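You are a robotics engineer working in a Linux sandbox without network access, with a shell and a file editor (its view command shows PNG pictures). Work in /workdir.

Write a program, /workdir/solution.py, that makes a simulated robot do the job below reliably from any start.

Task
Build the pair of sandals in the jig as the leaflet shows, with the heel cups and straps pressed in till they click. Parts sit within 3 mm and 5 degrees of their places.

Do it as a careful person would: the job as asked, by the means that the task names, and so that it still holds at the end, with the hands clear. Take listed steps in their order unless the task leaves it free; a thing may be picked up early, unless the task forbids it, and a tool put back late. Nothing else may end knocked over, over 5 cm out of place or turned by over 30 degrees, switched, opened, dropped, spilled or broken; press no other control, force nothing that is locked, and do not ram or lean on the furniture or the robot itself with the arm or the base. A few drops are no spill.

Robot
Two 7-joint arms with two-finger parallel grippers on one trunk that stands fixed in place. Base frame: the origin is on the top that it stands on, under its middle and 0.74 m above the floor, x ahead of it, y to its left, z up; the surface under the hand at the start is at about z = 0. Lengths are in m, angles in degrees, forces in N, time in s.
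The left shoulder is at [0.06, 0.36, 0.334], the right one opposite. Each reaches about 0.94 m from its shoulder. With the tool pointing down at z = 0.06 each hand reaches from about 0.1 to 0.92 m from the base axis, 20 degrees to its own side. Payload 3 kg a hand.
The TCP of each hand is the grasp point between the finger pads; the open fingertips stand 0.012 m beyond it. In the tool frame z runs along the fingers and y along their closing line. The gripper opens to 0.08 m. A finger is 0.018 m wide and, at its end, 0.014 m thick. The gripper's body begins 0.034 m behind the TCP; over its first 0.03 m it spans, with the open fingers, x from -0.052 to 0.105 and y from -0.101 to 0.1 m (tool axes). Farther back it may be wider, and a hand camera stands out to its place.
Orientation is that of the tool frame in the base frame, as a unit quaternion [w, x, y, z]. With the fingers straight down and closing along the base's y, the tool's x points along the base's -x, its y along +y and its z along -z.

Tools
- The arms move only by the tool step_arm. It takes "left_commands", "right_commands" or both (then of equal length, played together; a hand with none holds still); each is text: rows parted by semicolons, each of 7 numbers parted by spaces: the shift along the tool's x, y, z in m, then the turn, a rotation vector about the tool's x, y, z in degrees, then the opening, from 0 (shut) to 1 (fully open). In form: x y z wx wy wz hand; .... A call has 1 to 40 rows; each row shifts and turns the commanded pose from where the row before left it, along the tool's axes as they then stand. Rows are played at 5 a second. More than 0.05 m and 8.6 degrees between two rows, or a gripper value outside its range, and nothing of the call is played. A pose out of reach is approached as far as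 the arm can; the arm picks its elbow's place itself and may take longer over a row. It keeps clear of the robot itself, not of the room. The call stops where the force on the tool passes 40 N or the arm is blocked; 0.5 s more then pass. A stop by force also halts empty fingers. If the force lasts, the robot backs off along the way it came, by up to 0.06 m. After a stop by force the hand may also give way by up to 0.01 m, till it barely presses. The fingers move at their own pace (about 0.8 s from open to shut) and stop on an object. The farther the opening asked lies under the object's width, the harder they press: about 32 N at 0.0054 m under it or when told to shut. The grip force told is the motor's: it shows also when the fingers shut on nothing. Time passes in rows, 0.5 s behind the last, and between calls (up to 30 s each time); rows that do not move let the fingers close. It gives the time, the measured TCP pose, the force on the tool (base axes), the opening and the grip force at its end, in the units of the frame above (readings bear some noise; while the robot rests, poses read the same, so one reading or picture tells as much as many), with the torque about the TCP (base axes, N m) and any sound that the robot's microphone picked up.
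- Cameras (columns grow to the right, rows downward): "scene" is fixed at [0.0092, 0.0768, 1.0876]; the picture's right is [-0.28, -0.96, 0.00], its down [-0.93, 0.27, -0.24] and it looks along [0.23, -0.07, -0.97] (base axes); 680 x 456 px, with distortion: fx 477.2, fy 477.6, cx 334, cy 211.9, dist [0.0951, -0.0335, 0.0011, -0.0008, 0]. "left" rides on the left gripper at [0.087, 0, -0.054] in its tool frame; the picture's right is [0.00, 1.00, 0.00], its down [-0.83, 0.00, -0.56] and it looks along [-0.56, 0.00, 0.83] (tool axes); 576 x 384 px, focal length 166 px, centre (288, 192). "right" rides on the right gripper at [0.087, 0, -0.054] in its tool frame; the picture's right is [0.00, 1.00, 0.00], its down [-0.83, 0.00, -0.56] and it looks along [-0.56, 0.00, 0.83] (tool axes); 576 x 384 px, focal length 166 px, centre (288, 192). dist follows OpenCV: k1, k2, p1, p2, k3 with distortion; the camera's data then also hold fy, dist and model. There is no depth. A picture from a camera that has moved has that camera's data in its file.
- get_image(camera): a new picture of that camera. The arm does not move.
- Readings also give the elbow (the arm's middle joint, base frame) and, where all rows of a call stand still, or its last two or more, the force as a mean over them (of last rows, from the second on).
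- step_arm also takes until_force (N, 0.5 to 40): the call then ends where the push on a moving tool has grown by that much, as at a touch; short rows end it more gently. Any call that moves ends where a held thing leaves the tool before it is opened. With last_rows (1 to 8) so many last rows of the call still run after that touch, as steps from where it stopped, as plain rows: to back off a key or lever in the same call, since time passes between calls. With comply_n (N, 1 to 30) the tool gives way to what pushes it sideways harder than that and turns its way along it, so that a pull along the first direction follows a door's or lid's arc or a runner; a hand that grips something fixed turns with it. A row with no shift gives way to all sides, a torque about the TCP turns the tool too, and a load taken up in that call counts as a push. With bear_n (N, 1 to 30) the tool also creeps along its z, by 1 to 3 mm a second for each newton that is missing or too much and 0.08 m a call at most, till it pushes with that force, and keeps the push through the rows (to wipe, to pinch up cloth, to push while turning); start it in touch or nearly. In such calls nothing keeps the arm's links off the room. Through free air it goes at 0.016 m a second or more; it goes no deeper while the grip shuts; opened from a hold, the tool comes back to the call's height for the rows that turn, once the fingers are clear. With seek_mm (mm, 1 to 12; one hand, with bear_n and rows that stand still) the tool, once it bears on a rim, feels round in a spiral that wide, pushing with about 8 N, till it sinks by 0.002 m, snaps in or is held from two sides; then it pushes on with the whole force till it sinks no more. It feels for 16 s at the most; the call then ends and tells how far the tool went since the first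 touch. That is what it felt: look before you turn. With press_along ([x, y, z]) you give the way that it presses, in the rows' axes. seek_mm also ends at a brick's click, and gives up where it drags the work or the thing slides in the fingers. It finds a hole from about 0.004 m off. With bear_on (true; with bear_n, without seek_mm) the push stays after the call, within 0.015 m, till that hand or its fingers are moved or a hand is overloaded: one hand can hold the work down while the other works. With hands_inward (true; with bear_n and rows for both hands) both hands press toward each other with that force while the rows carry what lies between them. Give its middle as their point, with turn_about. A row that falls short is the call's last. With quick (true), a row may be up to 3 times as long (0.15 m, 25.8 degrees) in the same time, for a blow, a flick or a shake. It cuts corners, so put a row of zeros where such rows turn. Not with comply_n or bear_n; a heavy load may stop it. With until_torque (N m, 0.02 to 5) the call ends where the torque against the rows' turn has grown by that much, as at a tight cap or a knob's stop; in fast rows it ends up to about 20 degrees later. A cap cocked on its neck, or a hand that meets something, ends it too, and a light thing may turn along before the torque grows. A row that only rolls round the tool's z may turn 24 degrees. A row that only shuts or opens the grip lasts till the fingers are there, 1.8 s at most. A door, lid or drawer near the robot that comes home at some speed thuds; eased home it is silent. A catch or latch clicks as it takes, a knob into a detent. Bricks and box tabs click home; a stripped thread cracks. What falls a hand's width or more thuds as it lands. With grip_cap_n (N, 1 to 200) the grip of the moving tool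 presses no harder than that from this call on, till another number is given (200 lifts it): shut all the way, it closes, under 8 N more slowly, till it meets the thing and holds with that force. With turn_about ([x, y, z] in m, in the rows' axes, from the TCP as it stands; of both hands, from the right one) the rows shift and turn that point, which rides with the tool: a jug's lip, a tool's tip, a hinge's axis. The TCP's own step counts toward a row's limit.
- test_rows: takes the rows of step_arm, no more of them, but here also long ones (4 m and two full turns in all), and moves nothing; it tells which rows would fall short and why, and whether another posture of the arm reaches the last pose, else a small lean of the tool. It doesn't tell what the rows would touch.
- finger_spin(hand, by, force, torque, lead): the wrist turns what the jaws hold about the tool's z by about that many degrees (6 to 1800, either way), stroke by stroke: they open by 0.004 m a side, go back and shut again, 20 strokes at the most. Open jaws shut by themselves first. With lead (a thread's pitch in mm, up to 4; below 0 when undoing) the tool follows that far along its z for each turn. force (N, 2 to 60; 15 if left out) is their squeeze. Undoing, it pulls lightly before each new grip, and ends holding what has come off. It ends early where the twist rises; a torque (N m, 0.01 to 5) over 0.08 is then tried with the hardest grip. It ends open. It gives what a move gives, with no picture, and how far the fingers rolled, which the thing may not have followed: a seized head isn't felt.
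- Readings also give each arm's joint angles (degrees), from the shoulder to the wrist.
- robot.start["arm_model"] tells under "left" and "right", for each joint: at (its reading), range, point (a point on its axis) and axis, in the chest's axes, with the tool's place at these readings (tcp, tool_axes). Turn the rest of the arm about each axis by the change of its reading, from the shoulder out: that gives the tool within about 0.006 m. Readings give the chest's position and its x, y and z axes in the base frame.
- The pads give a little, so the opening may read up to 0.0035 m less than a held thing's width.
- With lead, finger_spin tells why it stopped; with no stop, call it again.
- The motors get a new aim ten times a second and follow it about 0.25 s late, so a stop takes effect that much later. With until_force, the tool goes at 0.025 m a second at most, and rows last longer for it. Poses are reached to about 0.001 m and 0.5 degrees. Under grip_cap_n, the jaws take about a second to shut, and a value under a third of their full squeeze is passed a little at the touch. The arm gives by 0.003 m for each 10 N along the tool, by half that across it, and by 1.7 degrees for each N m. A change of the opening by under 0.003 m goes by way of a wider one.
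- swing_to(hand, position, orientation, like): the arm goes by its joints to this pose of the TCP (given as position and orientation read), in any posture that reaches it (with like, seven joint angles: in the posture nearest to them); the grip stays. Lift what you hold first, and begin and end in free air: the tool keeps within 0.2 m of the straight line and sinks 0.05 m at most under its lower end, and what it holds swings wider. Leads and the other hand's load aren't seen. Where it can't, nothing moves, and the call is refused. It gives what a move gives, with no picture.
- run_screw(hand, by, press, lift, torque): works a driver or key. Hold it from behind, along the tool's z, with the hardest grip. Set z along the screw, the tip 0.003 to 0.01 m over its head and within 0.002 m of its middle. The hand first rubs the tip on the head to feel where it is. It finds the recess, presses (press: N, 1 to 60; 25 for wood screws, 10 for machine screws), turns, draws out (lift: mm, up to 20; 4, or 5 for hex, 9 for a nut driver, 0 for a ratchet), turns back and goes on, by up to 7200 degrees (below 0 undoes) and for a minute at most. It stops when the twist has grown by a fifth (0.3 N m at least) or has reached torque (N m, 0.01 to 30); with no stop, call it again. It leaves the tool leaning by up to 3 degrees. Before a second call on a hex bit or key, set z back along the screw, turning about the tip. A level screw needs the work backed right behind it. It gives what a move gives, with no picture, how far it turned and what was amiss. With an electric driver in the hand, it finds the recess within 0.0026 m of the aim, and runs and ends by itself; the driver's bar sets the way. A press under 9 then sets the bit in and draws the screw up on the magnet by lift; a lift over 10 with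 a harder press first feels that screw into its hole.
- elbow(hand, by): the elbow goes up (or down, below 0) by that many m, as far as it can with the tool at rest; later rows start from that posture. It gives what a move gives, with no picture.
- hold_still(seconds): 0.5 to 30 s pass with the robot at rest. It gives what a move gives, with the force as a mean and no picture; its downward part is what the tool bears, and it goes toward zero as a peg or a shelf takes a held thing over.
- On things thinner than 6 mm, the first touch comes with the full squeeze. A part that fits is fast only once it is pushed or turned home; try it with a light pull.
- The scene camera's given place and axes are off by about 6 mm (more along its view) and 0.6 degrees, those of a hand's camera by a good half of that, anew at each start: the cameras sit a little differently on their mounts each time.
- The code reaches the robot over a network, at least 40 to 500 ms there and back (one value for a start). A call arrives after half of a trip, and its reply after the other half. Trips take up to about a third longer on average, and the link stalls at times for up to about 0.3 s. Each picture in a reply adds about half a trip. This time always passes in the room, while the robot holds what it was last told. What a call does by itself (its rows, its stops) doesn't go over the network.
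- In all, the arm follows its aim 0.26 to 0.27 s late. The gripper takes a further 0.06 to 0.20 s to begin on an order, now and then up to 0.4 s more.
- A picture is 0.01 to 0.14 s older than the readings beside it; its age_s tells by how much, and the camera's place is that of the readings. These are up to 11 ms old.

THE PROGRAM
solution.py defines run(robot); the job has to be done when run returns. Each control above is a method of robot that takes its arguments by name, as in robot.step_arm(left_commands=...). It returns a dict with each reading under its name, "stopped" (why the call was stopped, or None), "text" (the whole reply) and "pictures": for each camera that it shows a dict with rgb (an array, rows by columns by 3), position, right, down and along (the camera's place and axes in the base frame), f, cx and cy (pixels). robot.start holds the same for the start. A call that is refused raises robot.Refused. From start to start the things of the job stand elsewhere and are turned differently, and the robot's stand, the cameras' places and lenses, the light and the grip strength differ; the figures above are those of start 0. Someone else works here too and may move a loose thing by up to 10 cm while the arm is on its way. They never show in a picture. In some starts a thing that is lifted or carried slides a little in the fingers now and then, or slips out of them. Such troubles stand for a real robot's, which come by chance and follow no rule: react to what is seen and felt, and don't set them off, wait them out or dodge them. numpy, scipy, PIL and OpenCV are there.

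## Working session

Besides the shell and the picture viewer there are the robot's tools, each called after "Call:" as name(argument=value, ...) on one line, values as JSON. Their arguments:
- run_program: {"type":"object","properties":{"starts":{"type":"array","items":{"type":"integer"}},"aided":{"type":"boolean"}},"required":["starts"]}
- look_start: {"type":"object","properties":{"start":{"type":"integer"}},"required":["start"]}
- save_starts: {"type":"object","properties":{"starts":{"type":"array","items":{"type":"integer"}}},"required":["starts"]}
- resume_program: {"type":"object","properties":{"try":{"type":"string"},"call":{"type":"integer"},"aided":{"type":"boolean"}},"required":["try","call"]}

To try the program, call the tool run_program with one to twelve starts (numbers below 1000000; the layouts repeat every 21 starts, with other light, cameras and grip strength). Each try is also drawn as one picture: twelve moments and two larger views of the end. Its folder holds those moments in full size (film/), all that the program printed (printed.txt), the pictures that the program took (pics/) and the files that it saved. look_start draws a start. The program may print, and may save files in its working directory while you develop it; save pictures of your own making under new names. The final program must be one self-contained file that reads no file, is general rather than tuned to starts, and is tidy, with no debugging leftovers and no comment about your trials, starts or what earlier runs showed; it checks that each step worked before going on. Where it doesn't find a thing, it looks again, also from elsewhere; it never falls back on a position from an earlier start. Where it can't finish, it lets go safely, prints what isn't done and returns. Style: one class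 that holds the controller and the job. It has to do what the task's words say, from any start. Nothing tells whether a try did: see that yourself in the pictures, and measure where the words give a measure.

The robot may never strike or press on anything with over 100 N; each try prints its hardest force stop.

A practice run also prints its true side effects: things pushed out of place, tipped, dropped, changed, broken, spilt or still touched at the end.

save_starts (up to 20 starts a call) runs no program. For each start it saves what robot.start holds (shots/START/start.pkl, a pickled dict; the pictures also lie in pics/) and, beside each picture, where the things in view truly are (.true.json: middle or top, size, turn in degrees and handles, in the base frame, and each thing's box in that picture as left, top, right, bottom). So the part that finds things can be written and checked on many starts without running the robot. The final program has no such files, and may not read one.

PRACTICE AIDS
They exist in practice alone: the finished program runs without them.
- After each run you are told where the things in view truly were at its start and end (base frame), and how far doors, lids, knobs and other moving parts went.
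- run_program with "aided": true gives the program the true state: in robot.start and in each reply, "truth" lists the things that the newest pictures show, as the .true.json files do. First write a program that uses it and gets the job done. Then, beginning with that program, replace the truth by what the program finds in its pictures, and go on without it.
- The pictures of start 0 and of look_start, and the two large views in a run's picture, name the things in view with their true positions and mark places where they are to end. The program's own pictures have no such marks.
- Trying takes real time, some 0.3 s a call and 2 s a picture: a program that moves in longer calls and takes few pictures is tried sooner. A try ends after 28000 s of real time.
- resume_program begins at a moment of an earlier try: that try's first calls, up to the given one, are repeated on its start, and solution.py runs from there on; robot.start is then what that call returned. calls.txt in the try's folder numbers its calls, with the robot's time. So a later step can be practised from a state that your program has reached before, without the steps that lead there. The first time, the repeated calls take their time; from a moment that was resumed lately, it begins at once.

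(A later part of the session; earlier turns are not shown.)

```bash
cd /workdir; cat src/00_head.py src/10_things.py
```

```text
"""Builds the pair of child's sandals in the jig, step by step as the leaflet shows."""
import math
from types import SimpleNamespace

import cv2
import numpy as np
from scipy import ndimage, signal
from scipy.spatial import cKDTree
from scipy.spatial.transform import Rotation

inv = np.linalg.inv
norm = np.linalg.norm
HANDS = ('left', 'right')
OTHER = {'left': 'right', 'right': 'left'}
SIDE = {'left': 1, 'right': -1}


# ---------------------------------------------------------------- poses (4 x 4 matrices)

def shift(x=0.0, y=0.0, z=0.0):
    pose = np.eye(4)
    pose[:3, 3] = x, y, z
    return pose


def turn(axis, degrees):
    pose = np.eye(4)
    pose[:3, :3] = Rotation.from_euler(axis, degrees, degrees=True).as_matrix()
    return pose


def nudge(vector):
    """The pose of a shift and a rotation vector."""
    pose = shift(*vector[:3])
    pose[:3, :3] = Rotation.from_rotvec(vector[3:6]).as_matrix()
    return pose


def vector_of(pose):
    return np.r_[pose[:3, 3], Rotation.from_matrix(pose[:3, :3]).as_rotvec()]


def frames(origin, y, z):
    """Poses from their origins and their y and z axes."""
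    origin, y, z = np.broadcast_arrays(origin, y, z)
    poses = np.zeros(origin.shape[:-1] + (4, 4))
    poses[..., :3, :] = np.stack([np.cross(y, z), y, z, origin], -1)
    poses[..., 3, 3] = 1
    return poses


def unit(vectors):
    return vectors / np.maximum(norm(vectors, axis=-1, keepdims=True), 1e-12)


def gap(a, b):
    """Distance and angle (degrees) between two poses."""
    step = vector_of(inv(a) @ b)
    return norm(step[:3]), math.degrees(norm(step[3:]))


def apply(pose, points):
    return points @ np.swapaxes(pose[..., :3, :3], -1, -2) + pose[..., None, :3, 3]


def box_distance(points, boxes):
    """Signed distance of points from the nearest of some boxes (low corner, high corner)."""
    x, y, z = np.ascontiguousarray(np.moveaxis(points, -1, 0), np.float32)
    nearest = np.full(x.shape, np.inf, np.float32)
    for low, high in np.asarray(boxes, np.float32):
        dx, dy, dz = (np.maximum(low[i] - v, v - high[i]) for i, v in enumerate((x, y, z)))
        outside = np.sqrt(np.maximum(dx, 0) ** 2 + np.maximum(dy, 0) ** 2 + np.maximum(dz, 0) ** 2)
        nearest = np.minimum(nearest, outside + np.minimum(np.maximum(np.maximum(dx, dy), dz), 0))
    return nearest


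def box_edges(low, high, spacing):
    """Points along the twelve edges of a box."""
    axes = [np.linspace(a, b, max(2, round((b - a) / spacing) + 1)) for a, b in zip(low, high)]
    grid = np.stack(np.meshgrid(*axes, indexing='ij'), -1).reshape(-1, 3)
    return grid[(np.isclose(grid, low) | np.isclose(grid, high)).sum(1) >= 2]


# ---------------------------------------------------------------- the arms (the left one mirrors the right)

DOWN = np.diag([-1.0, 1.0, -1.0, 1.0])
MIRROR = np.diag([1.0, -1.0, 1.0, 1.0])
SHOULDER = shift(.06, -.36, .334)
FLANGE = shift(z=.207) @ turn('z', 180)
LINKS = [turn('x', twist) @ shift(a, 0, d) for a, d, twist in
         ((0, 0, 0), (0, 0, -90), (0, .316, 90), (.0825, 0, 90), (-.0825, .384, -90), (0, 0, 90), (.088, 0, 90))]
LIMITS = np.array([[-160, 160], [-96, 96], [-160, 160], [10, 173], [-160, 160], [-20, 175], [-204, 114]], float)
READY = np.array([0, -25, 0, 150, 0, 55, 0], float)
BALLS = [np.array(balls) for balls in (      # x, y, z, radius of the spheres that fill each link
    [(0, 0, -.17, .059), (0, 0, -.125, .058), (0, -.02, -.07, .058), (0, -.035, 0, .058), (0, -.072, 0, .055)],
    [(0, 0, .035, .058), (0, 0, .072, .055), (0, -.07, .025, .058), (0, -.12, 0, .058), (0, -.165, 0, .057)],
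    [(0, 0, -.105, .057), (.01, .005, -.06, .055), (.05, .03, -.025, .054), (.0825, .025, 0, .054),
     (.0825, .06, 0, .052)],
    [(0, 0, .025, .054), (0, 0, .06, .052), (-.04, .03, .03, .054), (-.0825, .06, 0, .055), (-.0825, .1, 0, .056)],
    [(0, 0, -.225, .056), (0, .04, -.18, .046), (0, .075, -.14, .034), (0, .085, -.1, .032), (0, .09, -.055, .036),
     (0, .078, 0, .05), (0, .035, 0, .05)],
    [(0, 0, .005, .049), (.045, 0, .005, .045), (.088, .035, 0, .046), (.088, -.012, 0, .046)],
    [(0, 0, .068, .046), (0, .045, .08, .028), (0, .068, .083, .022)])]
RADII = np.concatenate([balls[:, 3] for balls in BALLS])
LINK_OF = np.concatenate([[i] * len(balls) for i, balls in enumerate(BALLS)])
FEET = np.array([(.06 + x, .36 * side + y, z, r) for side in (1, -1) for x, y, z, r in
                 ((0, 0, .01, .073), (0, 0, .06, .067), (0, 0, .11, .062), (-.01, .06, 0, .035),
                  (-.01, -.06, 0, .035), (-.07, 0, .04, .085))])
SHY_FEET = np.array([(.06, .36 * side, z, r) for side in (1, -1) for z, r in      # what the robot keeps out of
                     ((0, .113), (.045, .109), (.085, .109), (.121, .109))])
MAST = np.array([(0, 0, z, .03) for z in np.arange(.2, 1.0, .04)] + [(0, 0, 1.0, .12)]
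                + [(.005, 0, z, .055) for z in (.01, .05, .09, .13)] + [(.04, 0, .13, .035)])
PALM = [((-.032, -.102, -.105), (.032, .102, -.034)), ((-.052, -.014, -.066), (-.03, .014, -.038)),
        ((.072, -.015, -.078), (.107, .015, -.040)), ((.03, -.006, -.095), (.08, .006, -.06)),
        ((-.012, -.1, -.125), (.012, .1, -.105))]
TIP = .013
FINGER = [((-.009, 0, 0), (.009, .016, TIP)), ((-.0095, 0, -.011), (.0095, .021, 0)),
          ((-.0105, .001, -.036), (.0105, .0265, -.011))]
HAND_BALLS = np.array([(.092, 0, -.069, .018), (-.028, 0, -.052, .027)] + [
    (0, side * y, z, r) for y, z, r in ((.081, -.053, .022), (.043, -.06, .028), (.088, -.1, .014),
                                        (.01, 0, .013), (.013, -.025, .014)) for side in (1, -1)])
WIDEST = .08
LENS = shift(.087, 0, -.054) @ turn('y', -34.25) @ turn('z', 90)


def link(i, angle):
    pose = np.zeros(np.shape(angle) + (4, 4))
    pose[..., 0, 0] = pose[..., 1, 1] = np.cos(angle)
    pose[..., 1, 0] = np.sin(angle)
    pose[..., 0, 1] = -np.sin(angle)
    pose[..., 2, 2] = pose[..., 3, 3] = 1
    return LINKS[i] @ pose


def forward(hand, joints):
    """The tool's pose and the middles of the links' spheres at these joint readings."""
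    angles = np.radians(np.asarray(joints, float) * [1, 1, 1, -1, 1, -1, 1] + [0, 0, 0, 0, 0, 180, 0])
    pose, middles = SHOULDER if hand == 'right' else MIRROR @ SHOULDER, []
    for i, balls in enumerate(BALLS):
        pose = pose @ link(i, angles[..., i])
        middles.append(apply(pose, balls[:, :3]))
    return pose @ (FLANGE if hand == 'right' else FLANGE @ MIRROR), np.concatenate(middles, -2)


def inverse(hand, tools, last=np.arange(-203, 114, 8)):
    """All postures for some tool poses, for given readings of the last joint: (index of the pose, readings)."""
    tools = np.reshape(tools, (-1, 4, 4))
    if hand == 'left':
        tools = MIRROR @ tools @ MIRROR
    q7 = np.radians(last)
    wrist = ((inv(SHOULDER) @ tools @ inv(FLANGE))[:, None] @ inv(link(6, q7))).reshape(-1, 4, 4)
    index, q7 = np.repeat(np.arange(len(tools)), len(q7)), np.tile(q7, len(tools))
    back = -np.einsum('nji,nj->ni', wrist[:, :3, :3], wrist[:, :3, 3])
    upper, lower = math.hypot(.0825, .316), math.hypot(.0825, .384)
    upper_at, lower_at = math.atan2(-.316, -.0825), math.atan2(.384, -.0825)
    bend = (upper ** 2 + lower ** 2 - (back ** 2).sum(1)) / (2 * upper * lower)
    q4 = (upper_at - lower_at + np.arccos(np.clip(bend, -1, 1)) + np.pi) % (2 * np.pi) - np.pi
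    across, along = upper * np.cos(upper_at - q4) + .0825, upper * np.sin(upper_at - q4) - .384
    lean = along / np.maximum(np.hypot(back[:, 0], back[:, 1]), 1e-9)
    k = np.flatnonzero((np.abs(bend) < 1) & (np.abs(lean) < 1))
    branch, k = np.repeat([1, -1], len(k)), np.tile(k, 2)
    q6 = (np.arctan2(back[k, 0], back[k, 1]) + branch * np.arccos(lean[k]) + 1) % (2 * np.pi) - 1
    sixth = link(5, q6)[:, :3, :3]
    seen = np.einsum('nij,nj->ni', sixth, back[k])
    q5 = (np.arctan2(0, across[k]) - np.arctan2(seen[:, 1], seen[:, 0]) + np.pi) % (2 * np.pi) - np.pi
    third = wrist[k, :3, :3] @ np.swapaxes(link(3, q4[k])[:, :3, :3] @ link(4, q5)[:, :3, :3] @ sixth, 1, 2)
    joints = np.degrees(np.vstack([np.stack([
        np.arctan2(sign * third[:, 1, 2], sign * third[:, 0, 2]), sign * np.arccos(np.clip(third[:, 2, 2], -1, 1)),
        np.arctan2(sign * third[:, 2, 1], -sign * third[:, 2, 0]), -q4[k], q5, np.pi - q6, q7[k]], 1)
        for sign in (1, -1)]))
    allowed = ((joints > LIMITS[:, 0]) & (joints < LIMITS[:, 1])).all(1)
    return np.tile(index[k], 2)[allowed], joints[allowed]


def hand_boxes(opening):
    finger = np.array(FINGER) + [0, opening / 2, 0]
    return np.concatenate([PALM, finger, np.sort(finger * [1, -1, 1], 1)])


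def hand_distance(points, opening):
    """How far points (tool frame; one set for each opening) are from the hand."""
    folded = np.array(points, np.float32)
    folded[..., 1] = np.abs(folded[..., 1]) - np.asarray(opening)[..., None] / 2
    return np.minimum(box_distance(points, PALM), box_distance(folded, FINGER))


PALM_POINTS = np.vstack([box_edges(*box, .026) for box in PALM[:3]])
FINGER_POINTS = np.vstack([box_edges(*box, .007 + .003 * i) for i, box in enumerate(FINGER)])
HAND_POINTS = np.vstack([PALM_POINTS, FINGER_POINTS, FINGER_POINTS * [1, -1, 1]])
HAND_SPREAD = np.repeat([(0, 0, 0), (0, .5, 0), (0, -.5, 0)], [len(PALM_POINTS)] + 2 * [len(FINGER_POINTS)], 0)


def hand_points(opening):
    return HAND_POINTS + HAND_SPREAD * np.asarray(opening)[..., None, None]


def hand_balls(opening):
    """The middles of the spheres that fill the hand; the last four ride on the fingers."""
    spread = np.zeros((len(HAND_BALLS), 3))
    spread[-4:, 1] = .5, -.5, .5, -.5
    return HAND_BALLS[:, :3] + spread * np.asarray(opening)[..., None, None]


def ball_gaps(middles, radii, others, other_radii):
    """The least distance between two sets of spheres, for many postures."""
    square = ((middles ** 2).sum(-1)[..., :, None] + (others ** 2).sum(-1)[..., None, :]
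              - 2 * middles @ np.swapaxes(others, -1, -2))
    return (np.sqrt(np.maximum(square, 0)) - radii[:, None] - other_radii).min((-1, -2))


# ---------------------------------------------------------------- the kit (x to the toes, z up; left sandal)

MM = .001
OUTLINE = MM * np.array([
    (-92.8, -4.8), (-92, -8.5), (-90.5, -13.5), (-87.9, -19.2), (-85.6, -22), (-79.7, -25.9), (-74.7, -27.6),
    (-65.8, -28.1), (-51.8, -27.7), (-44.8, -26.3), (-36.8, -24.1), (-29.8, -22.8), (-15.8, -21), (-8.7, -20.8),
    (-2.6, -22.1), (4.4, -25), (13.4, -29.3), (25.3, -36.4), (29.2, -38.1), (35.1, -39.2), (48.2, -39.7),
    (56.2, -39), (61.2, -37.4), (71.1, -33.1), (77, -29.7), (83.2, -25.7), (88.2, -20.8), (90.3, -17.9),
    (92.5, -13), (92.6, 6), (92.1, 8), (89.7, 12.1), (83.3, 18.5), (75.3, 24.2), (64.4, 30.9), (56.3, 34.9),
    (50.3, 36.7), (42.3, 38.4), (31.3, 39.3), (24.2, 38.4), (14.2, 36.2), (5.2, 33.6), (-1.8, 31), (-10.8, 28.8),
    (-21.8, 27.7), (-30.8, 27.1), (-52.7, 28), (-66.8, 27.6), (-73.8, 26.7), (-79.8, 24.4), (-85.5, 20.8),
    (-88.2, 17.1), (-90.6, 12), (-92.5, 5)])
PEG_HOLES = MM * np.array([(-84.1, -.7, 3.05), (-53.6, -21.2, 3.05), (-53.6, 19.8, 3.05), (11, 29.2, 3.25),
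                           (11, -21.8, 3.25), (51.7, 29.4, 3.25), (51.7, -32.7, 3.25)])
CUSHION_HOLE = MM * np.array([-63, -.7, 14])
PEG = .0183
SOLES = {'outsole': .006, 'midsole': .009, 'footbed': .005}
PEGGED = ('heel cup', 'instep strap', 'toe strap')
STEPS = (*SOLES, 'cushion', *PEGGED)
SEATS = {'outsole': (0, .0527, .021), 'midsole': (0, .0527, .027), 'footbed': (0, .0527, .036),     # in the jig
         'cushion': (-.063, -.0007, 0), 'heel cup': (-.06605, -.0007, .005),                          # on the footbed
         'instep strap': (.011, .0037, .005), 'toe strap': (.0517, -.00165, .005)}
ENTRY = {'outsole': .029, 'midsole': .023, 'footbed': .014, 'cushion': .005} | dict.fromkeys(PEGGED, PEG)
SYMMETRY = {'cushion': 20, 'instep strap': 180, 'toe strap': 180}
TINTS = {'jig': (.4, .4, .4), 'outsole': (-.4, -.4, -.4), 'midsole': (0, .3, .8), 'footbed': (1, .2, -.8),
         'cushion': (.5, .5, -1), 'heel cup': (.75, -2.4, 1.05), 'instep strap': (1, -.8, -.2),
         'toe strap': (-1, .2, .8)}    # the colour weights that fall across each thing's outline


def both_sides(boxes):
    boxes = np.array(boxes, float)
    return np.concatenate([boxes, np.sort(boxes * [1, -1, 1], 1)])


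# The bench, from the table under the jig's middle: the table, the board, the jig's plate, then on both
# sides a rack, the soles' two rails and a cushion's stand. Beyond it lies what the arms keep out of.
BENCH = np.concatenate([
    [((-2, -2, -1), (2, 2, 0)), ((-.155, -.43, -.01), (.155, .43, .009)), ((-.12, -.105, 0), (.12, .105, .021))],
    both_sides([((-.151, .19, 0), (-.074, .42, .029)), ((-.018, .148, 0), (-.01, .408, .017)),
                ((.09, .148, 0), (.098, .408, .017)), ((-.123, .147, 0), (-.107, .163, .017))])])
BEYOND = [((.36, -2, -1), (2, 2, 2)), ((-2, -2, -1), (2, -.63, 2)), ((-2, .585, -1), (2, 2, .05)),
          ((-2, .76, -1), (2, 2, .3))]
PINS = both_sides([((x - .003, .0497 + y, .02), (x + .003, .0557 + y, .05)) for x, y in MM * np.array(
    [(85.3, -27.8), (85.3, 21.7), (30.5, -41.6), (30.5, 42.9), (-89, -23.1), (-89, 22.4)])])
JIG_BALLS = np.array([(*pin.mean(0)[:2], z, .003) for pin in PINS for z in (.03, .039, .047)]
                     + [(*p, 0) for p in box_edges(*BENCH[2], .03) if p[2] > .02])
RACK_POINTS = np.array([p for box in BENCH[3:] for p in box_edges(*box, .03) if p[2] > .02])


def room_distance(points):
    """How far points (bench frame) are from the bench, the leaning leaflet and the room around them."""
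    x, y, z = np.moveaxis(points, -1, 0)
    leaflet = np.maximum(np.maximum(.94 * (.168 + .36 * z - x), z - .27), np.abs(y) - .38)
    nearest = np.minimum(box_distance(points, BEYOND), np.minimum(leaflet, z - .029))
    low = z < .07
    nearest[low] = np.minimum(box_distance(points[low], np.concatenate([BENCH, BEYOND])), leaflet[low])
    return nearest


def ring(x, y, radius, z, corners=12):
    angles = np.linspace(0, 2 * np.pi, corners, endpoint=False)
    return np.c_[x + radius * np.cos(angles), y + radius * np.sin(angles), np.full(corners, z)]


def solid_edges(sections):
    """The edges of a solid swept through cross-sections, as rows of start, end and the two faces' normals."""
    after = np.roll(sections, -1, 1)
    sides = unit(np.cross(after[:-1] + after[1:] - sections[:-1] - sections[1:],
                          sections[1:] + after[1:] - sections[:-1] - after[:-1]))
    sides *= np.sign(((sections[:-1] - sections[:-1].mean(1, keepdims=True)) * sides).sum((1, 2)))[:, None, None]
    caps = [np.broadcast_to(unit((sections[i] - sections[j]).mean(0)), (1,) + sections.shape[1:])
            for i, j in ((0, 1), (-1, -2))]
    faces = np.concatenate([caps[0], sides, caps[1]])
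    return np.concatenate([np.stack([sections[:-1], sections[1:], sides, np.roll(sides, 1, 1)], 2),
                           np.stack([sections, after, faces[:-1], faces[1:]], 2)]).reshape(-1, 4, 3)


def line_edges(loop, hollow=False):
    """The edges of a loop on a top face; they show from every side above it."""
    after = np.roll(loop, -1, 0)
    outward = unit(np.cross(after - loop, (0, 0, 1)))
    outward *= np.sign(((loop - loop.mean(0)) * outward).sum()) * (-1 if hollow else 1)
    return np.stack([loop, after, outward * .01 + (0, 0, 1), outward * .01 - (0, 0, 1)], 1)


def along(edges, spacing):
    """Evenly spaced points on edges, and the edge that each lies on."""
    counts = np.maximum(1, np.round(norm(edges[:, 1] - edges[:, 0], axis=1) / spacing)).astype(int)
    index = np.repeat(np.arange(len(edges)), counts)
    share = np.concatenate([(np.arange(count) + .5) / count for count in counts])[:, None]
    return edges[index, 0] * (1 - share) + edges[index, 1] * share, index


def thinned(points, spacing):
    """The points that are left where none may be nearer to another than this."""
    tree, keep = cKDTree(points), np.ones(len(points), bool)
    for i, point in enumerate(points):
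        if keep[i]:
            keep[tree.query_ball_point(point, spacing)] = False
            keep[i] = True
    return points[keep]


def make_model(kind, edges, skin=(), solids=(), pegs=(), spacing=.0015):
    """A thing's shape: sampled edges to fit to pictures, and points on its skin to keep the hands off."""
    posts = [np.array([ring(x, y, .0023, 0), ring(x, y, .0023, .003 - PEG), ring(x, y, .001, -PEG)]) for x, y in pegs]
    every = np.concatenate([edges] + [solid_edges(post) for post in posts])
    points, index = along(every, spacing)
    body = np.vstack([points[index < len(edges)], np.reshape(skin, (-1, 3))])
    tips = np.reshape([(x, y, -PEG) for x, y in pegs], (-1, 3))
    fine = np.vstack([tips, body, points[index >= len(edges)]])
    return SimpleNamespace(
        kind=kind, points=points, tangents=unit(every[index, 1] - every[index, 0]), faces=every[index, 2:],
        on_peg=index >= len(edges), solids=list(solids), posts=posts, tips=tips, spacing=spacing,
        tints=np.where(index[:, None] < len(edges), TINTS[kind], TINTS['outsole']),
        body=thinned(body, .006), cloud=thinned(fine, .005 if pegs else .009), fine=thinned(fine, .0015),
        middle=(body.min(0) + body.max(0)) / 2)


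def swept_model(kind, solids, pegs):
    skin = [along(np.stack([solid, np.roll(solid, -1, 1)], 2).reshape(-1, 2, 3), .002)[0] for solid in solids]
    return make_model(kind, np.concatenate([solid_edges(solid) for solid in solids]), np.vstack(skin), solids, pegs)


def grasps_round(model, middle, closing, depths, cost, reach=.04):
    """Grasps that close along an axis on a point, coming from all round that axis."""
    first = unit(np.cross(closing, (1, 0, 0) if abs(closing[0]) < .9 else (0, 1, 0)))
    angles = np.radians(np.arange(0, 360, 15))[:, None]
    ways = first * np.cos(angles) + np.cross(closing, first) * np.sin(angles)
    for depth in depths:
        for tool in frames(middle - ways * (.002 + depth), closing, ways):
            yield from grasps_at(model, tool, cost + 1500 * depth, reach)


def grasps_at(model, tool, cost, reach=.04):
    """The grasp at a tool pose, centred on what lies between the pads, with the camera to either side."""
    local = apply(inv(tool), model.fine)
    held = local[(np.abs(local - (0, 0, .002)) < (.009, reach, .01)).all(1), 1]
    if len(held) < 6 or np.ptp(held) > max(.0085, 4 * reach - .04):
        return
    width, centre = np.ptp(held), (held.max() + held.min()) / 2
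    opening, local = min(width + .014, WIDEST - .001), local - (0, centre, 0)
    passing = np.concatenate([local[::2] + (0, 0, back) for back in (0, .012, .03)])
    if hand_distance(local, width).min() > -.0008 and hand_distance(passing, opening).min() > .0025:
        for flip in (0, 180):
            yield tool @ shift(y=centre) @ turn('z', flip), width, opening, cost + 4000 * width * (width < .01)


def with_grasps(model, *sets):
    tools, widths, openings, costs = map(np.array, zip(*(grasp for grasps in sets for grasp in grasps)))
    model.grasps = SimpleNamespace(tools=tools, widths=widths, openings=openings, costs=costs)
    return model


def strap_model(kind, span, height):
    """An arched band on two flanged feet, each with a peg."""
    angles = np.linspace(0, np.pi, 400)
    arch = np.c_[0 * angles, span * np.sign(np.cos(angles)) * np.abs(np.cos(angles)) ** .77,
                 .0023 + (height - .0023) * np.abs(np.sin(angles)) ** .77]
    length = np.r_[0, np.cumsum(norm(np.diff(arch, axis=0), axis=1))]
    arch = np.stack([np.interp(np.linspace(0, length[-1], 25), length, axis) for axis in arch.T], 1)
    outward = unit(np.cross(np.gradient(arch, axis=0), (1, 0, 0)))
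    corners = ((1, 1), (-1, 1), (-1, -1), (1, -1))
    band = np.stack([arch + (.01 * a, 0, 0) + outward * .0015 * b for a, b in corners], 1)
    feet = [np.array([[(.0097 * a, y + .004 * b, z) for a, b in corners] for z in (0, .0023)]) for y in (span, -span)]
    model = swept_model(kind, [band] + feet, [(0, span), (0, -span)])
    model.top = arch[12] + (0, 0, .0015)
    across = [grasps_round(model, arch[i], np.array([1.0, 0, 0]), (0, .004), 2.5 * abs(i - 12))
              for i in range(3, 22, 3)]
    pinches = [grasps_round(model, arch[i], outward[i], (.003, .006), 0, .009)
               for i in (3, 4, 6, 10, 12, 14, 18, 20, 21)]
    by_the_feet = grasps_round(model, np.array([0, 0, .001]), np.array([0, 1.0, 0]), (.003, .008), 30)
    return with_grasps(model, *across, *pinches, by_the_feet, grasps_at(model, shift(z=TIP + .0045) @ DOWN, 25))


def cup_model():
    """A wall bent to a U, highest at the back, on three pegs."""
    angles = np.radians(np.arange(0, 91, 15))
    half = np.r_[np.c_[2 - 20.15 * np.cos(angles), 20.45 * np.sin(angles), 0 * angles],
                 [(x, 20.5, 0) for x in (5.5, 9, 12.4, 15.9, 19.3)]]
    line = MM * np.r_[half[:0:-1] * (1, -1, 1), half]
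    heights = MM * np.array([32.1, 31.4, 30.5, 29.7, 28.9, 26.4, 23.9, 22.6, 21.6, 19.1, 15.5, 11.9])
    rise = np.r_[heights[:0:-1], heights][:, None] * (0, 0, 1)
    outward = unit(np.cross((0, 0, 1), np.gradient(line, axis=0)))
    wall = np.stack([line + outward * .00215 * a + rise * b for a, b in ((1, 0), (1, 1), (-1, 1), (-1, 0))], 1)
    model = swept_model('heel cup', [wall], [(-.018, 0), (.0124, .0205), (.0124, -.0205)])
    model.top = np.array([-.013, 0, .0321])
    across = [grasps_round(model, MM * np.array(point), np.array([0, 1.0, 0]), (0, .004), 0)
              for point in ((4, 0, 14), (7, 0, 10))]
    pinches = [grasps_round(model, line[i] + rise[i] - (0, 0, .009), outward[i], (0, .003), 10, .009)
               for i in (4, 7, 9, 11, 13, 15, 18)]
    edgeways = [grasps_round(model, line[i] + rise[i] / 2, np.array([0, 0, 1.0]), (0,), 60) for i in (6, 8, 14, 16)]
    return with_grasps(model, *across, *pinches, *edgeways)


def sole_model(kind, side):
    """A flat sole with its holes, gripped across the waist."""
    mirror, thickness = (1, SIDE[side], 1), SOLES[kind]
    bottom = np.c_[OUTLINE, np.zeros(len(OUTLINE))] * mirror
    top = bottom + (0, 0, thickness)
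    holes = {'outsole': [], 'midsole': PEG_HOLES, 'footbed': [*PEG_HOLES, CUSHION_HOLE]}[kind]
    rim = solid_edges(np.array([bottom, top]))[len(top):] if kind == 'outsole' else line_edges(top)
    edges = np.concatenate([rim] + [line_edges(ring(*hole * mirror, thickness, 14 if hole[2] < .01 else 36), True)
                                    for hole in holes])
    skin = [bottom] + [top * (1, share, 1) for share in (-.6, -.2, .2, .6)]
    model = make_model(kind, edges, np.vstack(skin), spacing=.002)
    model.outline, model.inside = top, top * (.45, .5, 1)
    model.boxes = np.array([((a, -half, 0), (b, half, thickness - .0015))
                            for a, b, half in ((-.094, 0, .029), (0, .07, .04), (.07, .094, .031))])
    return with_grasps(model, *(
        grasps_at(model, shift(x, 0, TIP + tips) @ turn('z', yaw * SIDE[side]) @ DOWN, cost + 12000 * (tips + .0015))
        for x, yaw, cost in ((-.018, 3.7, 0), (-.058, 0, 60)) for tips in (-.0015, .0015)))


def cushion_model():
    """A disc with a chamfer below and a low dome."""
    disc = np.array([ring(0, 0, radius, z, 36) for radius, z in MM * np.array(
        [(11.5, 0), (12.8, 1.5), (12.8, 6.8), (6, 7.8)])])
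    model = make_model('cushion', solid_edges(disc), (), [disc])
    model.top = np.array([0, 0, .0083])
    return with_grasps(model, *(grasps_at(model, shift(z=TIP + tips) @ turn('z', yaw) @ DOWN, cost)
                                for yaw in range(0, 180, 20) for tips, cost in ((.004, 0), (.0055, 60))))


def jig_model():
    """The jig's dark plate with its two light footprints."""
    prints = [np.c_[(OUTLINE + (0, .0527)) * (1, side), np.full(len(OUTLINE), .021)] for side in (1, -1)]
    plate = np.array([(.1192 * a, .1042 * b, .021) for a, b in ((1, 1), (-1, 1), (-1, -1), (1, -1))])
    rim = solid_edges(np.array([plate * (1, 1, 0), plate]))[8:]
    model = make_model('jig', np.concatenate([line_edges(loop) for loop in prints] + [rim]), spacing=.003)
    model.tints[(np.abs(model.points[:, :2]) > plate[0, :2] - .001).any(1)] = -1, 0, .3
    model.outline = plate
    return model


def make_models():
    """The model of each thing, under its kind and the sandal's side."""
    shared = [cushion_model(), cup_model(), strap_model('instep strap', .0255, .0397),
              strap_model('toe strap', .0311, .0266)]
    models = {(model.kind, side): model for model in shared for side in HANDS}
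    return models | {(kind, side): sole_model(kind, side) for kind in SOLES for side in HANDS}
```

```bash
cd /workdir; cat src/20_vision.py
```

```text
# ---------------------------------------------------------------- pictures

def make_view(picture, blockers=(), hand=None):
    """A picture with its camera's pose as given, and the boxes (pose, corners) that may hide things in it."""
    given = frames(np.array(picture['position']), np.array(picture['down']), np.array(picture['along']))
    given[:3, :3] = Rotation.from_matrix(given[:3, :3]).as_matrix()
    return SimpleNamespace(
        covers=np.full(picture['rgb'].shape[:2], np.inf, np.float32),
        rgb=cv2.GaussianBlur(picture['rgb'].astype(np.float32), (0, 0), .5), given=given, pose=given, hand=hand,
        focal=picture['f'], centre=np.array([picture['cx'], picture['cy']]) - .5, blockers=list(blockers),
        fixed=list(blockers),
        bend=np.array(picture.get('dist', (0, 0)))[:2], size=np.array(picture['rgb'].shape[1::-1]), masks={})


def in_camera(view, points):
    return (points - view.pose[:3, 3]) @ view.pose[:3, :3]


def project(view, points):
    local = in_camera(view, points)
    flat = local[..., :2] / np.maximum(local[..., 2:], 1e-3)
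    if view.bend.any():
        square = np.minimum((flat ** 2).sum(-1, keepdims=True), 1)
        flat = flat * (1 + view.bend[0] * square + view.bend[1] * square ** 2)
    return view.centre + view.focal * flat


def hidden(view, points, margin=2):
    """Which points lie outside the picture or behind something known."""
    pixels = project(view, points)
    unseen = ((pixels < margin) | (pixels > view.size - 1 - margin)).any(-1)
    for pose, boxes in view.blockers:
        back = inv(pose)
        eye = apply(back, view.pose[None, :3, 3])[0]
        slow = np.float32(1 / (apply(back, points) - eye + 1e-9))[..., None, :]
        low, high = np.float32(boxes[:, 0] - eye) * slow, np.float32(boxes[:, 1] - eye) * slow
        enter, leave = np.minimum(low, high).max(-1), np.maximum(low, high).min(-1)
        unseen |= ((enter < leave) & (enter < 1) & (enter > 0)).any(-1)
    return unseen


def sample(image, pixels, smooth=cv2.INTER_LINEAR):
    count = pixels.size // 2
    padded = np.zeros((count // 256 + 1, 256, 2), np.float32)
    padded.reshape(-1, 2)[:count] = pixels.reshape(-1, 2)
    values = cv2.remap(image, padded, None, smooth, borderMode=cv2.BORDER_REPLICATE)
    return values.reshape((-1,) + image.shape[2:])[:count].reshape(pixels.shape[:-1] + image.shape[2:])


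def silhouette(view, pose, solids, scale=1):
    """The pixels that swept solids cover."""
    mask = np.zeros(view.size[::-1] * scale, np.uint8)
    for solid in solids:
        points = apply(pose, solid)
        if in_camera(view, points)[..., 2].min() > .01:
            corners = np.round(((project(view, points) + .5) * scale - .5) * 8).astype(np.int32)
            for pair in np.concatenate([corners[:-1], corners[1:]], 1):
                cv2.fillConvexPoly(mask, cv2.convexHull(pair), 1, shift=3)
    return mask


def covers(view, parts):
    """For each pixel, the distance beyond which these parts hide what lies there."""
    depth = np.full(view.size[::-1], np.inf, np.float32)
    for part in parts:
        mask = cv2.dilate(silhouette(view, part.pose, part.model.solids + part.model.posts), np.ones((5, 5))) > 0
        depth[mask] = np.minimum(depth[mask], in_camera(view, apply(part.pose, part.model.middle[None]))[0, 2])
    return depth


def unseen(view, points):
    return hidden(view, points) | (in_camera(view, points)[..., 2]
                                   > sample(view.covers, project(view, points), cv2.INTER_NEAREST))


# ---------------------------------------------------------------- fitting outlines

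# How far a fit may be expected to shift and turn a pose.
FREE = np.diag([.01, .01, .01, .3, .3, .3])
FLAT = np.diag([.01, .01, .005, .02, .02, .3])
LEVEL = np.diag([.01, .01, .001, .001, .001, .1])
SLIDING = np.diag([.004, .004, .0003, .0005, .0005, .03])
STEADY = np.diag([.002, .002, .0007, .01, .01, .04])
SEATED = np.diag([.001, .001, .0005, .004, .004, .01])
HELD = np.diag([.003, .001, .003, .02, .1, .03])      # in the tool's axes


def outline(view, model, pose):
    """The model's points that show on its outline: their indices, places, pixels and outward normals."""
    facing = (model.faces * (apply(inv(pose), view.pose[None, :3, 3]) - model.points)[:, None]).sum(-1)
    index = np.flatnonzero(facing[:, 0] * facing[:, 1] < 0)
    points = apply(pose, model.points[index])
    pixels = project(view, points)
    way, outward = (project(view, points + 1e-4 * step @ pose[:3, :3].T) - pixels
                    for step in (model.tangents[index], model.faces[index].sum(1)))
    normals = unit(way)[:, ::-1] * (1, -1)
    normals *= np.sign((normals * outward).sum(1, keepdims=True))
    shown = ~unseen(view, points)
    if model.solids:
        beside = pixels[:, None] + normals[:, None] * np.array([[.6], [1.5], [2.5]])
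        mask = silhouette(view, pose, model.solids + model.posts, 3)
        shown &= ~sample(mask, beside * 3 + 1, cv2.INTER_NEAREST).any(1)
    lengths = np.minimum(norm(way, axis=1) * model.spacing / 1e-4, 2)
    return index[shown], points[shown], pixels[shown], normals[shown], lengths[shown]


def edge_terms(view, model, pose, reach):
    """How far (pixels) the picture's edges lie from a model's outline, looking so many metres to each side."""
    index, points, pixels, normals, lengths = outline(view, model, pose)
    local = in_camera(view, points)
    reaches = np.clip(reach * view.focal / local[:, 2], 1.5, 14)
    offsets = np.linspace(-1, 1, 29) * reaches[:, None]
    inner, outer = (sample(view.rgb, pixels[:, None] + (offsets + side)[..., None] * normals[:, None], cv2.INTER_CUBIC)
                    for side in (-.6, .6))
    fall = inner - outer
    tinted = np.maximum((fall * model.tints[index, None]).sum(-1), 0)
    strength = tinted if reach > .002 else np.sqrt(np.minimum(tinted * 4, norm(fall, axis=-1)) * norm(fall, axis=-1))
    rows = np.arange(len(index))
    peak = np.clip((strength * np.exp(-.5 * (offsets / reaches[:, None]) ** 2)).argmax(1), 1, 27)
    for _ in range(3):
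        peak = np.clip(peak + np.argmax([strength[rows, peak + i] for i in (-1, 0, 1)], 0) - 1, 1, 27)
    before, best, after = (strength[rows, peak + i] for i in (-1, 0, 1))
    between = np.clip(.5 * (before - after) / np.minimum(before - 2 * best + after, -1e-6), -1, 1)
    clarity = np.clip(best / (2 + .03 * inner[rows, peak].mean(1)) - .5, 0, 1) * (best >= np.maximum(before, after))
    slopes = np.c_[normals, -(normals * local[:, :2]).sum(1) / local[:, 2]] * view.focal / local[:, 2:]
    turned = slopes @ view.pose[:3, :3].T
    return SimpleNamespace(
        offsets=offsets[rows, peak] + between * reaches / 14, weights=clarity * lengths, lengths=lengths,
        scales=reaches / 4, on_peg=model.on_peg[index], by_camera=-np.c_[slopes, np.cross(local, slopes)],
        by_pose=np.c_[turned, np.cross(points - pose[:3, 3], turned)])


def gathered(terms):
    return SimpleNamespace(**{name: np.concatenate([vars(term)[name] for term in terms]) for name in vars(terms[0])})


def robust_step(slopes, terms, spread, strayed):
    """The step that best explains the offsets, and its covariance; the unknowns are expected within a spread."""
    step, prior = np.zeros(len(spread)), inv(spread @ spread.T)
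    for loosened in (2, 1.4, 1, 1):
        weights = terms.weights / (1 + ((terms.offsets - slopes @ step) / terms.scales / loosened) ** 2) ** 2
        weighted = slopes.T * weights / terms.scales ** 2 / 8
        covariance = inv(weighted @ slopes + prior)
        step = covariance @ (weighted @ terms.offsets - prior @ strayed)
    return step, covariance


def spread_about(frame, spread, pose):
    """A spread that is given along and about a frame's axes, as shifts and turns of a pose."""
    axes = frame[:3, :3]
    return np.block([[axes, np.cross(axes.T, pose[:3, 3] - frame[:3, 3]).T], [0 * axes, axes]]) @ spread


def moved(poses, steps):
    """Poses shifted, and turned about their own origins, in the room's axes."""
    poses = poses.copy()
    poses[..., :3, :3] = Rotation.from_rotvec(steps[..., 3:6]).as_matrix() @ poses[..., :3, :3]
    poses[..., :3, 3] += steps[..., :3]
    return poses


def agreement(terms):
    """The share of an outline that lies on clear edges."""
    return (terms.weights * np.exp(-(terms.offsets / terms.scales / 2.2) ** 2)).sum() / (terms.lengths.sum() + 5)


def refine(views, model, pose, reach, spread):
    """Fits a thing's outline to the edges in some views, from coarse to fine."""
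    strayed = np.zeros(6)
    for near in np.repeat(np.geomspace(reach, .001, 2 + int(reach / .002)), 2):
        terms = gathered([edge_terms(view, model, pose, near) for view in views])
        step, covariance = robust_step(terms.by_pose, terms, spread, strayed)
        pose, strayed = moved(pose, step), strayed + step
    levers = apply(pose, model.cloud) - pose[:3, 3]
    carry = np.concatenate([np.broadcast_to(np.eye(3), (len(levers), 3, 3)), np.cross(levers[:, None], np.eye(3))], 2)
    doubt = math.sqrt(np.einsum('nij,jk,nik->n', carry, covariance, carry).max())
    return SimpleNamespace(pose=pose, score=agreement(terms), doubt=doubt, terms=terms)


def calibrate(views, model, jig, mounts):
    """Fits the jig's pose and the way the cameras sit on the hands to views of the jig."""
    spread = np.diag([.02, .02, .002, .001, .001, .1] + 2 * [.003, .003, .005, .006, .006, .006])
    strayed = np.r_[0, 0, vector_of(jig)[2:5], 0, np.concatenate([vector_of(mounts[hand]) for hand in HANDS])]
    for reach in np.repeat(np.geomspace(.009, .001, 6), 2):
        terms = [edge_terms(view, model, jig, reach) for view in views]
        slopes = np.vstack([np.hstack([term.by_pose] + [term.by_camera * (view.hand == hand) for hand in HANDS])
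                            for view, term in zip(views, terms)])
        step, _ = robust_step(slopes, gathered(terms), spread, strayed)
        jig, strayed = moved(jig, step), strayed + step
        mounts = {hand: mounts[hand] @ nudge(part) for hand, part in zip(HANDS, step[6:].reshape(2, 6))}
        for view in views:
            view.pose = view.given @ mounts[view.hand]
    return jig, mounts, [agreement(term) for term in terms]


# ---------------------------------------------------------------- searching

def colour_mask(view, kind):
    """The pixels that have a kind's colour, as against the wood in the same picture."""
    if not view.masks:
        red, green, blue = np.moveaxis(np.log(cv2.GaussianBlur(view.rgb, (0, 0), .6) + 6), -1, 0)
        wooden = red - blue >= min(.2, np.percentile(red - blue, 90))
        redness, yellowness, light = (shade - np.median(shade[wooden])
                                      for shade in (red + .55 * blue - 1.55 * green, green - blue, green))
        scarlet = cv2.morphologyEx(np.uint8(redness > .58), cv2.MORPH_OPEN, np.ones((2, 2)))
        scarlet = cv2.dilate(scarlet, np.ones((7, 7))) > 0
        found = {'outsole': (light < -.7) & (red - blue < .25),
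                 'midsole': (light > -.2) & (red - blue < .25) & (red - green > -.07),
                 'footbed': (light > -.7) & (red - blue > .4) & (yellowness < .6),
                 'cushion': (yellowness > .6) & (light > -1.2) & (redness < 0),
                 'heel cup': (redness > .16) & ~scarlet & (red - blue > .25),
                 'instep strap': (redness > .38) & scarlet,
                 'toe strap': (blue - red > .17) & (blue - green > .09) & (green - red > .03)
                 & (np.exp(blue) - np.exp(red) > 12)}
        for name, mask in found.items():
            view.masks[name] = cv2.medianBlur(cv2.morphologyEx(np.uint8(mask), cv2.MORPH_CLOSE, np.ones((3, 3))), 3) > 0
    return view.masks[kind]


def at_depth(view, pixels, depth):
    """The points behind pixels of a hand's camera."""
    rays = np.concatenate([(pixels - view.centre) / view.focal, np.ones(pixels.shape[:-1] + (1,))], -1)
    return rays * np.asarray(depth)[..., None] @ view.pose[:3, :3].T + view.pose[:3, 3]


def patch(view, kind, middle, radius):
    """What a view shows of a kind's colour round a point, and where it can't tell."""
    grid = np.stack(np.meshgrid(*map(np.arange, view.size)), -1)
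    depth, sight = in_camera(view, middle)[2], middle - view.pose[:3, 3]
    points = at_depth(view, grid[::2, ::2] + .5, depth - .004)
    inside = unit(points - view.pose[:3, 3]) @ unit(sight) > math.cos(math.atan2(radius, norm(sight)))
    blind = hidden(SimpleNamespace(**vars(view) | {'blockers': []}), points)
    blind[inside] = unseen(view, points[inside])
    inside, blind = (np.repeat(np.repeat(coarse, 2, 0), 2, 1) for coarse in (inside, blind))
    mask = colour_mask(view, kind) & inside & ~np.isfinite(view.covers)
    nearest = ndimage.distance_transform_edt(~(mask | blind), return_distances=False, return_indices=True)
    spots = grid[mask]
    return SimpleNamespace(view=view, mask=mask, blind=blind & ~mask, scale=depth / view.focal,
                           spots=np.float32(spots[np.random.default_rng(0).permutation(len(spots))[:48]]),
                           pull=np.float32(np.stack(nearest[::-1], -1) - grid))


def pulled(patches, model, poses, scale):
    """Moves many guessed poses a step nearer to the coloured pixels. Returns them, and how badly each fitted."""
    middles = poses @ shift(*model.middle)
    points = np.float32(apply(poses, model.body))
    levers = points - np.float32(middles[:, None, :3, 3])
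    matrix, vector, misfit = np.diag([.03] * 3 + [2e-5] * 3), 0, 0
    for area in patches:
        pixels = np.float32(project(area.view, points))
        misses = sample(area.pull, pixels, cv2.INTER_NEAREST) * area.scale
        pairs = [(levers, misses, 1 / points.shape[1])]
        if len(area.spots):
            nearest = ((pixels ** 2).sum(-1)[..., None] - 2 * pixels @ area.spots.T).argmin(1)[..., None]
            misses = (area.spots - np.take_along_axis(pixels, nearest, 1)) * area.scale
            misses *= np.maximum(1 - .002 / (norm(misses, axis=-1, keepdims=True) + 1e-9), 0)
            pairs.append((np.take_along_axis(levers, nearest, 1), misses, .6 / len(area.spots)))
        sight = unit(in_camera(area.view, middles[:, :3, 3].mean(0)))
        axes = (np.eye(3)[:2] - np.outer(sight[:2] / sight[2], (0, 0, 1))) @ area.view.pose[:3, :3].T
        for lever, miss, share in pairs:
            square = (miss ** 2).sum(-1) / scale ** 2
            misfit += share * (square / (1 + square)).sum(1)
            weights = share * np.where(square > 1e-3, 1 / (1 + square) ** 1.5, .1)
            for axis, part in zip(np.float32(axes), np.moveaxis(miss, -1, 0)):
                slopes = np.concatenate([np.broadcast_to(axis, lever.shape), np.cross(lever, axis)], -1)
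                weighted = np.swapaxes(slopes * weights[..., None], 1, 2)
                matrix, vector = matrix + weighted @ slopes, vector + weighted @ part[..., None]
    return moved(middles, np.linalg.solve(matrix, vector)[..., 0]) @ shift(*-model.middle), misfit


def overlap(patches, model, pose):
    """How well a pose's silhouettes match the coloured pixels in and next to them."""
    both = either = 0
    for area in patches:
        shape = silhouette(area.view, pose, model.solids)
        near = cv2.dilate(shape, np.ones((1 + 2 * round(.008 / area.scale),) * 2)) > 0
        shape = (shape > 0) & ~area.blind
        both += (shape & area.mask).sum() * area.scale ** 2
        either += (shape | area.mask & near).sum() * area.scale ** 2
    return both / (either + 5e-5)


def twins(model, pose):
    """The poses in which a part looks the same."""
    return np.array([pose @ turn('z', yaw) for yaw in range(0, 360, SYMMETRY.get(model.kind, 360))])


def apart(model, a, b):
    """How far a part's points lie apart between two poses."""
    points = np.array([(0, 0, -.008), (0, 0, .016)]) if model.kind == 'cushion' else model.cloud
    return norm(apply(twins(model, b), points) - apply(a, points), axis=-1).max(1).min()


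def nearest(views, point):
    """The views that show a point best: from near by and from above."""
    sharpness = [(view.pose[2, 3] - point[2]) / norm(view.pose[:3, 3] - point) ** 3 * ~hidden(view, point[None], 12)[0]
                 for view in views]
    return [views[i] for i in np.argsort(sharpness)[:-4:-1] if sharpness[i] > max(2, .15 * max(sharpness))]


def unrest(model, poses, bench):
    """How far, from 0 to 1, poses are from lying on the bench: sunk into it or floating over it."""
    if bench is None:
        return 0
    gaps = room_distance(apply(inv(bench) @ poses, np.vstack([model.body, model.tips])))
    sunk = np.maximum(-gaps[..., :len(model.body)].min(-1), -apply(inv(bench) @ poses, model.cloud)[..., 2].min(-1))
    return np.clip((np.maximum(sunk, gaps.min(-1)) - .002) / .008, 0, 1)


def fit_sole(views, model, pose, spread, reaches=(.007, .003)):
    """The pose of a sole that best fits its edges and its colour."""
    fits = [refine(views, model, pose, reach, spread) for reach in reaches]
    for fit in fits:
        points = apply(fit.pose, model.inside)
        coloured = np.concatenate([sample(np.uint8(colour_mask(view, model.kind)), project(view, points),
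                                          cv2.INTER_NEAREST)[~unseen(view, points)] for view in views])
        fit.score *= min(1, .3 + coloured.sum() / (len(coloured) + 1))
    return max(fits, key=lambda fit: fit.score)


def fit_leaning_sole(views, model, pose, about):
    """The same for a sole that may lean any way about a point."""
    for lean in (14, 7):
        leans = [turn('x', lean * a) @ turn('y', lean * b) for a, b in ((0, 0), (1, 0), (-1, 0), (0, 1), (0, -1))]
        fit = max((fit_sole(views, model, pose @ shift(*about) @ leaning @ shift(*-about), FREE, [.001 * lean])
                   for leaning in leans), key=lambda fit: fit.score)
        pose = fit.pose
    return fit


def fit_shaped(views, model, guesses, spread, bench=None):
    """The pose of a small part that best fits its colour and its edges, starting from one guess or from many."""
    patches = [patch(view, model.kind, apply(guesses, model.middle[None]).mean((0, 1)), .07) for view in views]
    over = shift(*model.middle) @ turn('x', 180) @ shift(*-model.middle)
    if len(guesses) > 1:
        for scale, rounds, keep in ((.012, 3, 130), (.007, 5, 30), (.004, 9, 60)):
            guesses = np.concatenate([guesses, guesses @ over]) if len(guesses) <= 30 else guesses
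            for _ in range(rounds):
                guesses, misfit = pulled(patches, model, guesses, scale)
            guesses = guesses[np.argsort(misfit + .08 * unrest(model, guesses, bench))[:keep]]
    distinct = []
    for pose in guesses:
        pose = pose @ over if model.kind == 'cushion' and pose[2, 2] < 0 else pose
        if len(distinct) < 7 and all(apart(model, pose, other) > .018 for other in distinct):
            distinct.append(pose)
    fits = [refine(views, model, pose, .005, spread) for pose in distinct]
    if model.kind == 'cushion' and spread is FREE:
        level = shift(*(distinct[0] @ shift(*model.middle))[:3, 3] - model.middle)
        fits.append(refine(views, model, level, .005, FLAT))
    for fit in fits:
        fit.score = (fit.score + overlap(patches, model, fit.pose)) / 2
    best = max(fits, key=lambda fit: fit.score - .1 * unrest(model, fit.pose, bench) + .04 * (fit.pose[2, 2] > .999))
    return fit_shaped(views, model, best.pose[None], spread) if len(guesses) > 1 else best


def any_way_up(model, middle):
    """Poses of a part turned every way about a point."""
    poses = np.tile(shift(*middle), (60 if model.kind == 'cushion' else 600, 1, 1))
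    poses[:, :3, :3] = Rotation.random(len(poses), random_state=1).as_matrix()
    return poses @ shift(*-model.middle)


def coloured_spots(views, kind, bench):
    """Places on the bench where the views show a patch of a kind's colour, the surest first."""
    spots = []
    for view in views:
        mask = colour_mask(view, kind) & np.isinf(view.covers)
        _, _, stats, middles = cv2.connectedComponentsWithStats(np.uint8(mask))
        rays = at_depth(view, middles[1:], 1) - view.pose[:3, 3]
        depths = (view.pose[2, 3] - .033) / np.maximum(-rays[:, 2], 1e-3)
        areas = stats[1:, cv2.CC_STAT_AREA] * (depths / view.focal) ** 2
        points = view.pose[:3, 3] + rays * depths[:, None]
        spots += list(points[(areas > 1e-4) & (areas < 6e-3) & (stats[1:, cv2.CC_STAT_AREA] > 15) & (points[:, 0] > 0)
                             & (room_distance(apply(inv(bench), points)) > -.01)])
    spots = np.reshape(spots, (-1, 3))
    alike = norm(spots[:, None] - spots, axis=-1) < .03
    looks = sum(~unseen(view, spots) for view in views)
    order = np.argsort(-np.minimum(alike.sum(1), looks + 1) / (looks + 1.5))
    return thinned((alike @ spots / alike.sum(1, keepdims=True))[order], .025)


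def search_flat(views, model, frame, extent, yaws):
    """Likely poses of a flat thing that lies level round a frame: where its outline meets the most edges."""
    cell, height = .003, model.outline[0, 2]
    rim = int(norm(model.outline[:, :2], axis=1).max() / cell) + 2
    plane = np.stack(np.meshgrid(*(np.arange(-n - rim * cell, n + rim * cell, cell) for n in extent), height), -1)[:, :, 0]
    points, scores = apply(frame, plane), 0
    on_top = model.points[:, 2] > height - 1e-4
    shades = [cv2.GaussianBlur(np.log(sample(view.rgb, project(view, points)) + 10), (0, 0), .8) for view in views]
    shown = np.array([cv2.erode(cv2.resize(np.uint8(~unseen(view, points[1::3, 1::3])), plane.shape[1::-1]),
                                np.ones((3, 3))) for view in views])
    shown = shown * np.array([norm(points - view.pose[:3, 3], axis=-1) ** -4 for view in views])
    for tint in np.unique(model.tints, axis=0):
        down, right = np.gradient(np.array(shades) @ tint, axis=(1, 2))
        slopes = shown * (right + 1j * down) / (np.hypot(right, down) + .025)
        edges = np.complex64(slopes.sum(0) / (shown.sum(0) + 1e-3))
        chosen = on_top & (model.tints == tint).all(1)
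        stencils = np.zeros((len(yaws), 2 * rim + 1, 2 * rim + 1), np.complex64)
        for stencil, spin in zip(stencils, np.exp(1j * np.radians(yaws))):
            places = np.round(spin * (model.points[chosen] @ (1, 1j, 0)) / cell) + rim * (1 + 1j)
            inward = -spin * (unit(model.faces[chosen].sum(1)[:, :2]) @ (1, 1j))
            np.add.at(stencil, (places.imag.astype(int), places.real.astype(int)), inward)
        scores = scores + np.array([signal.correlate(edges, stencil, 'valid', 'fft').real for stencil in stencils])
    best, guesses = scores.max(0), []
    for _ in range(4):
        row, column = np.unravel_index(best.argmax(), best.shape)
        guesses.append(frame @ shift(*plane[row + rim, column + rim, :2]) @ turn('z', yaws[scores[:, row, column].argmax()]))
        best[max(row - 8, 0):row + 9, max(column - 8, 0):column + 9] = -np.inf
    return np.array(guesses)
```

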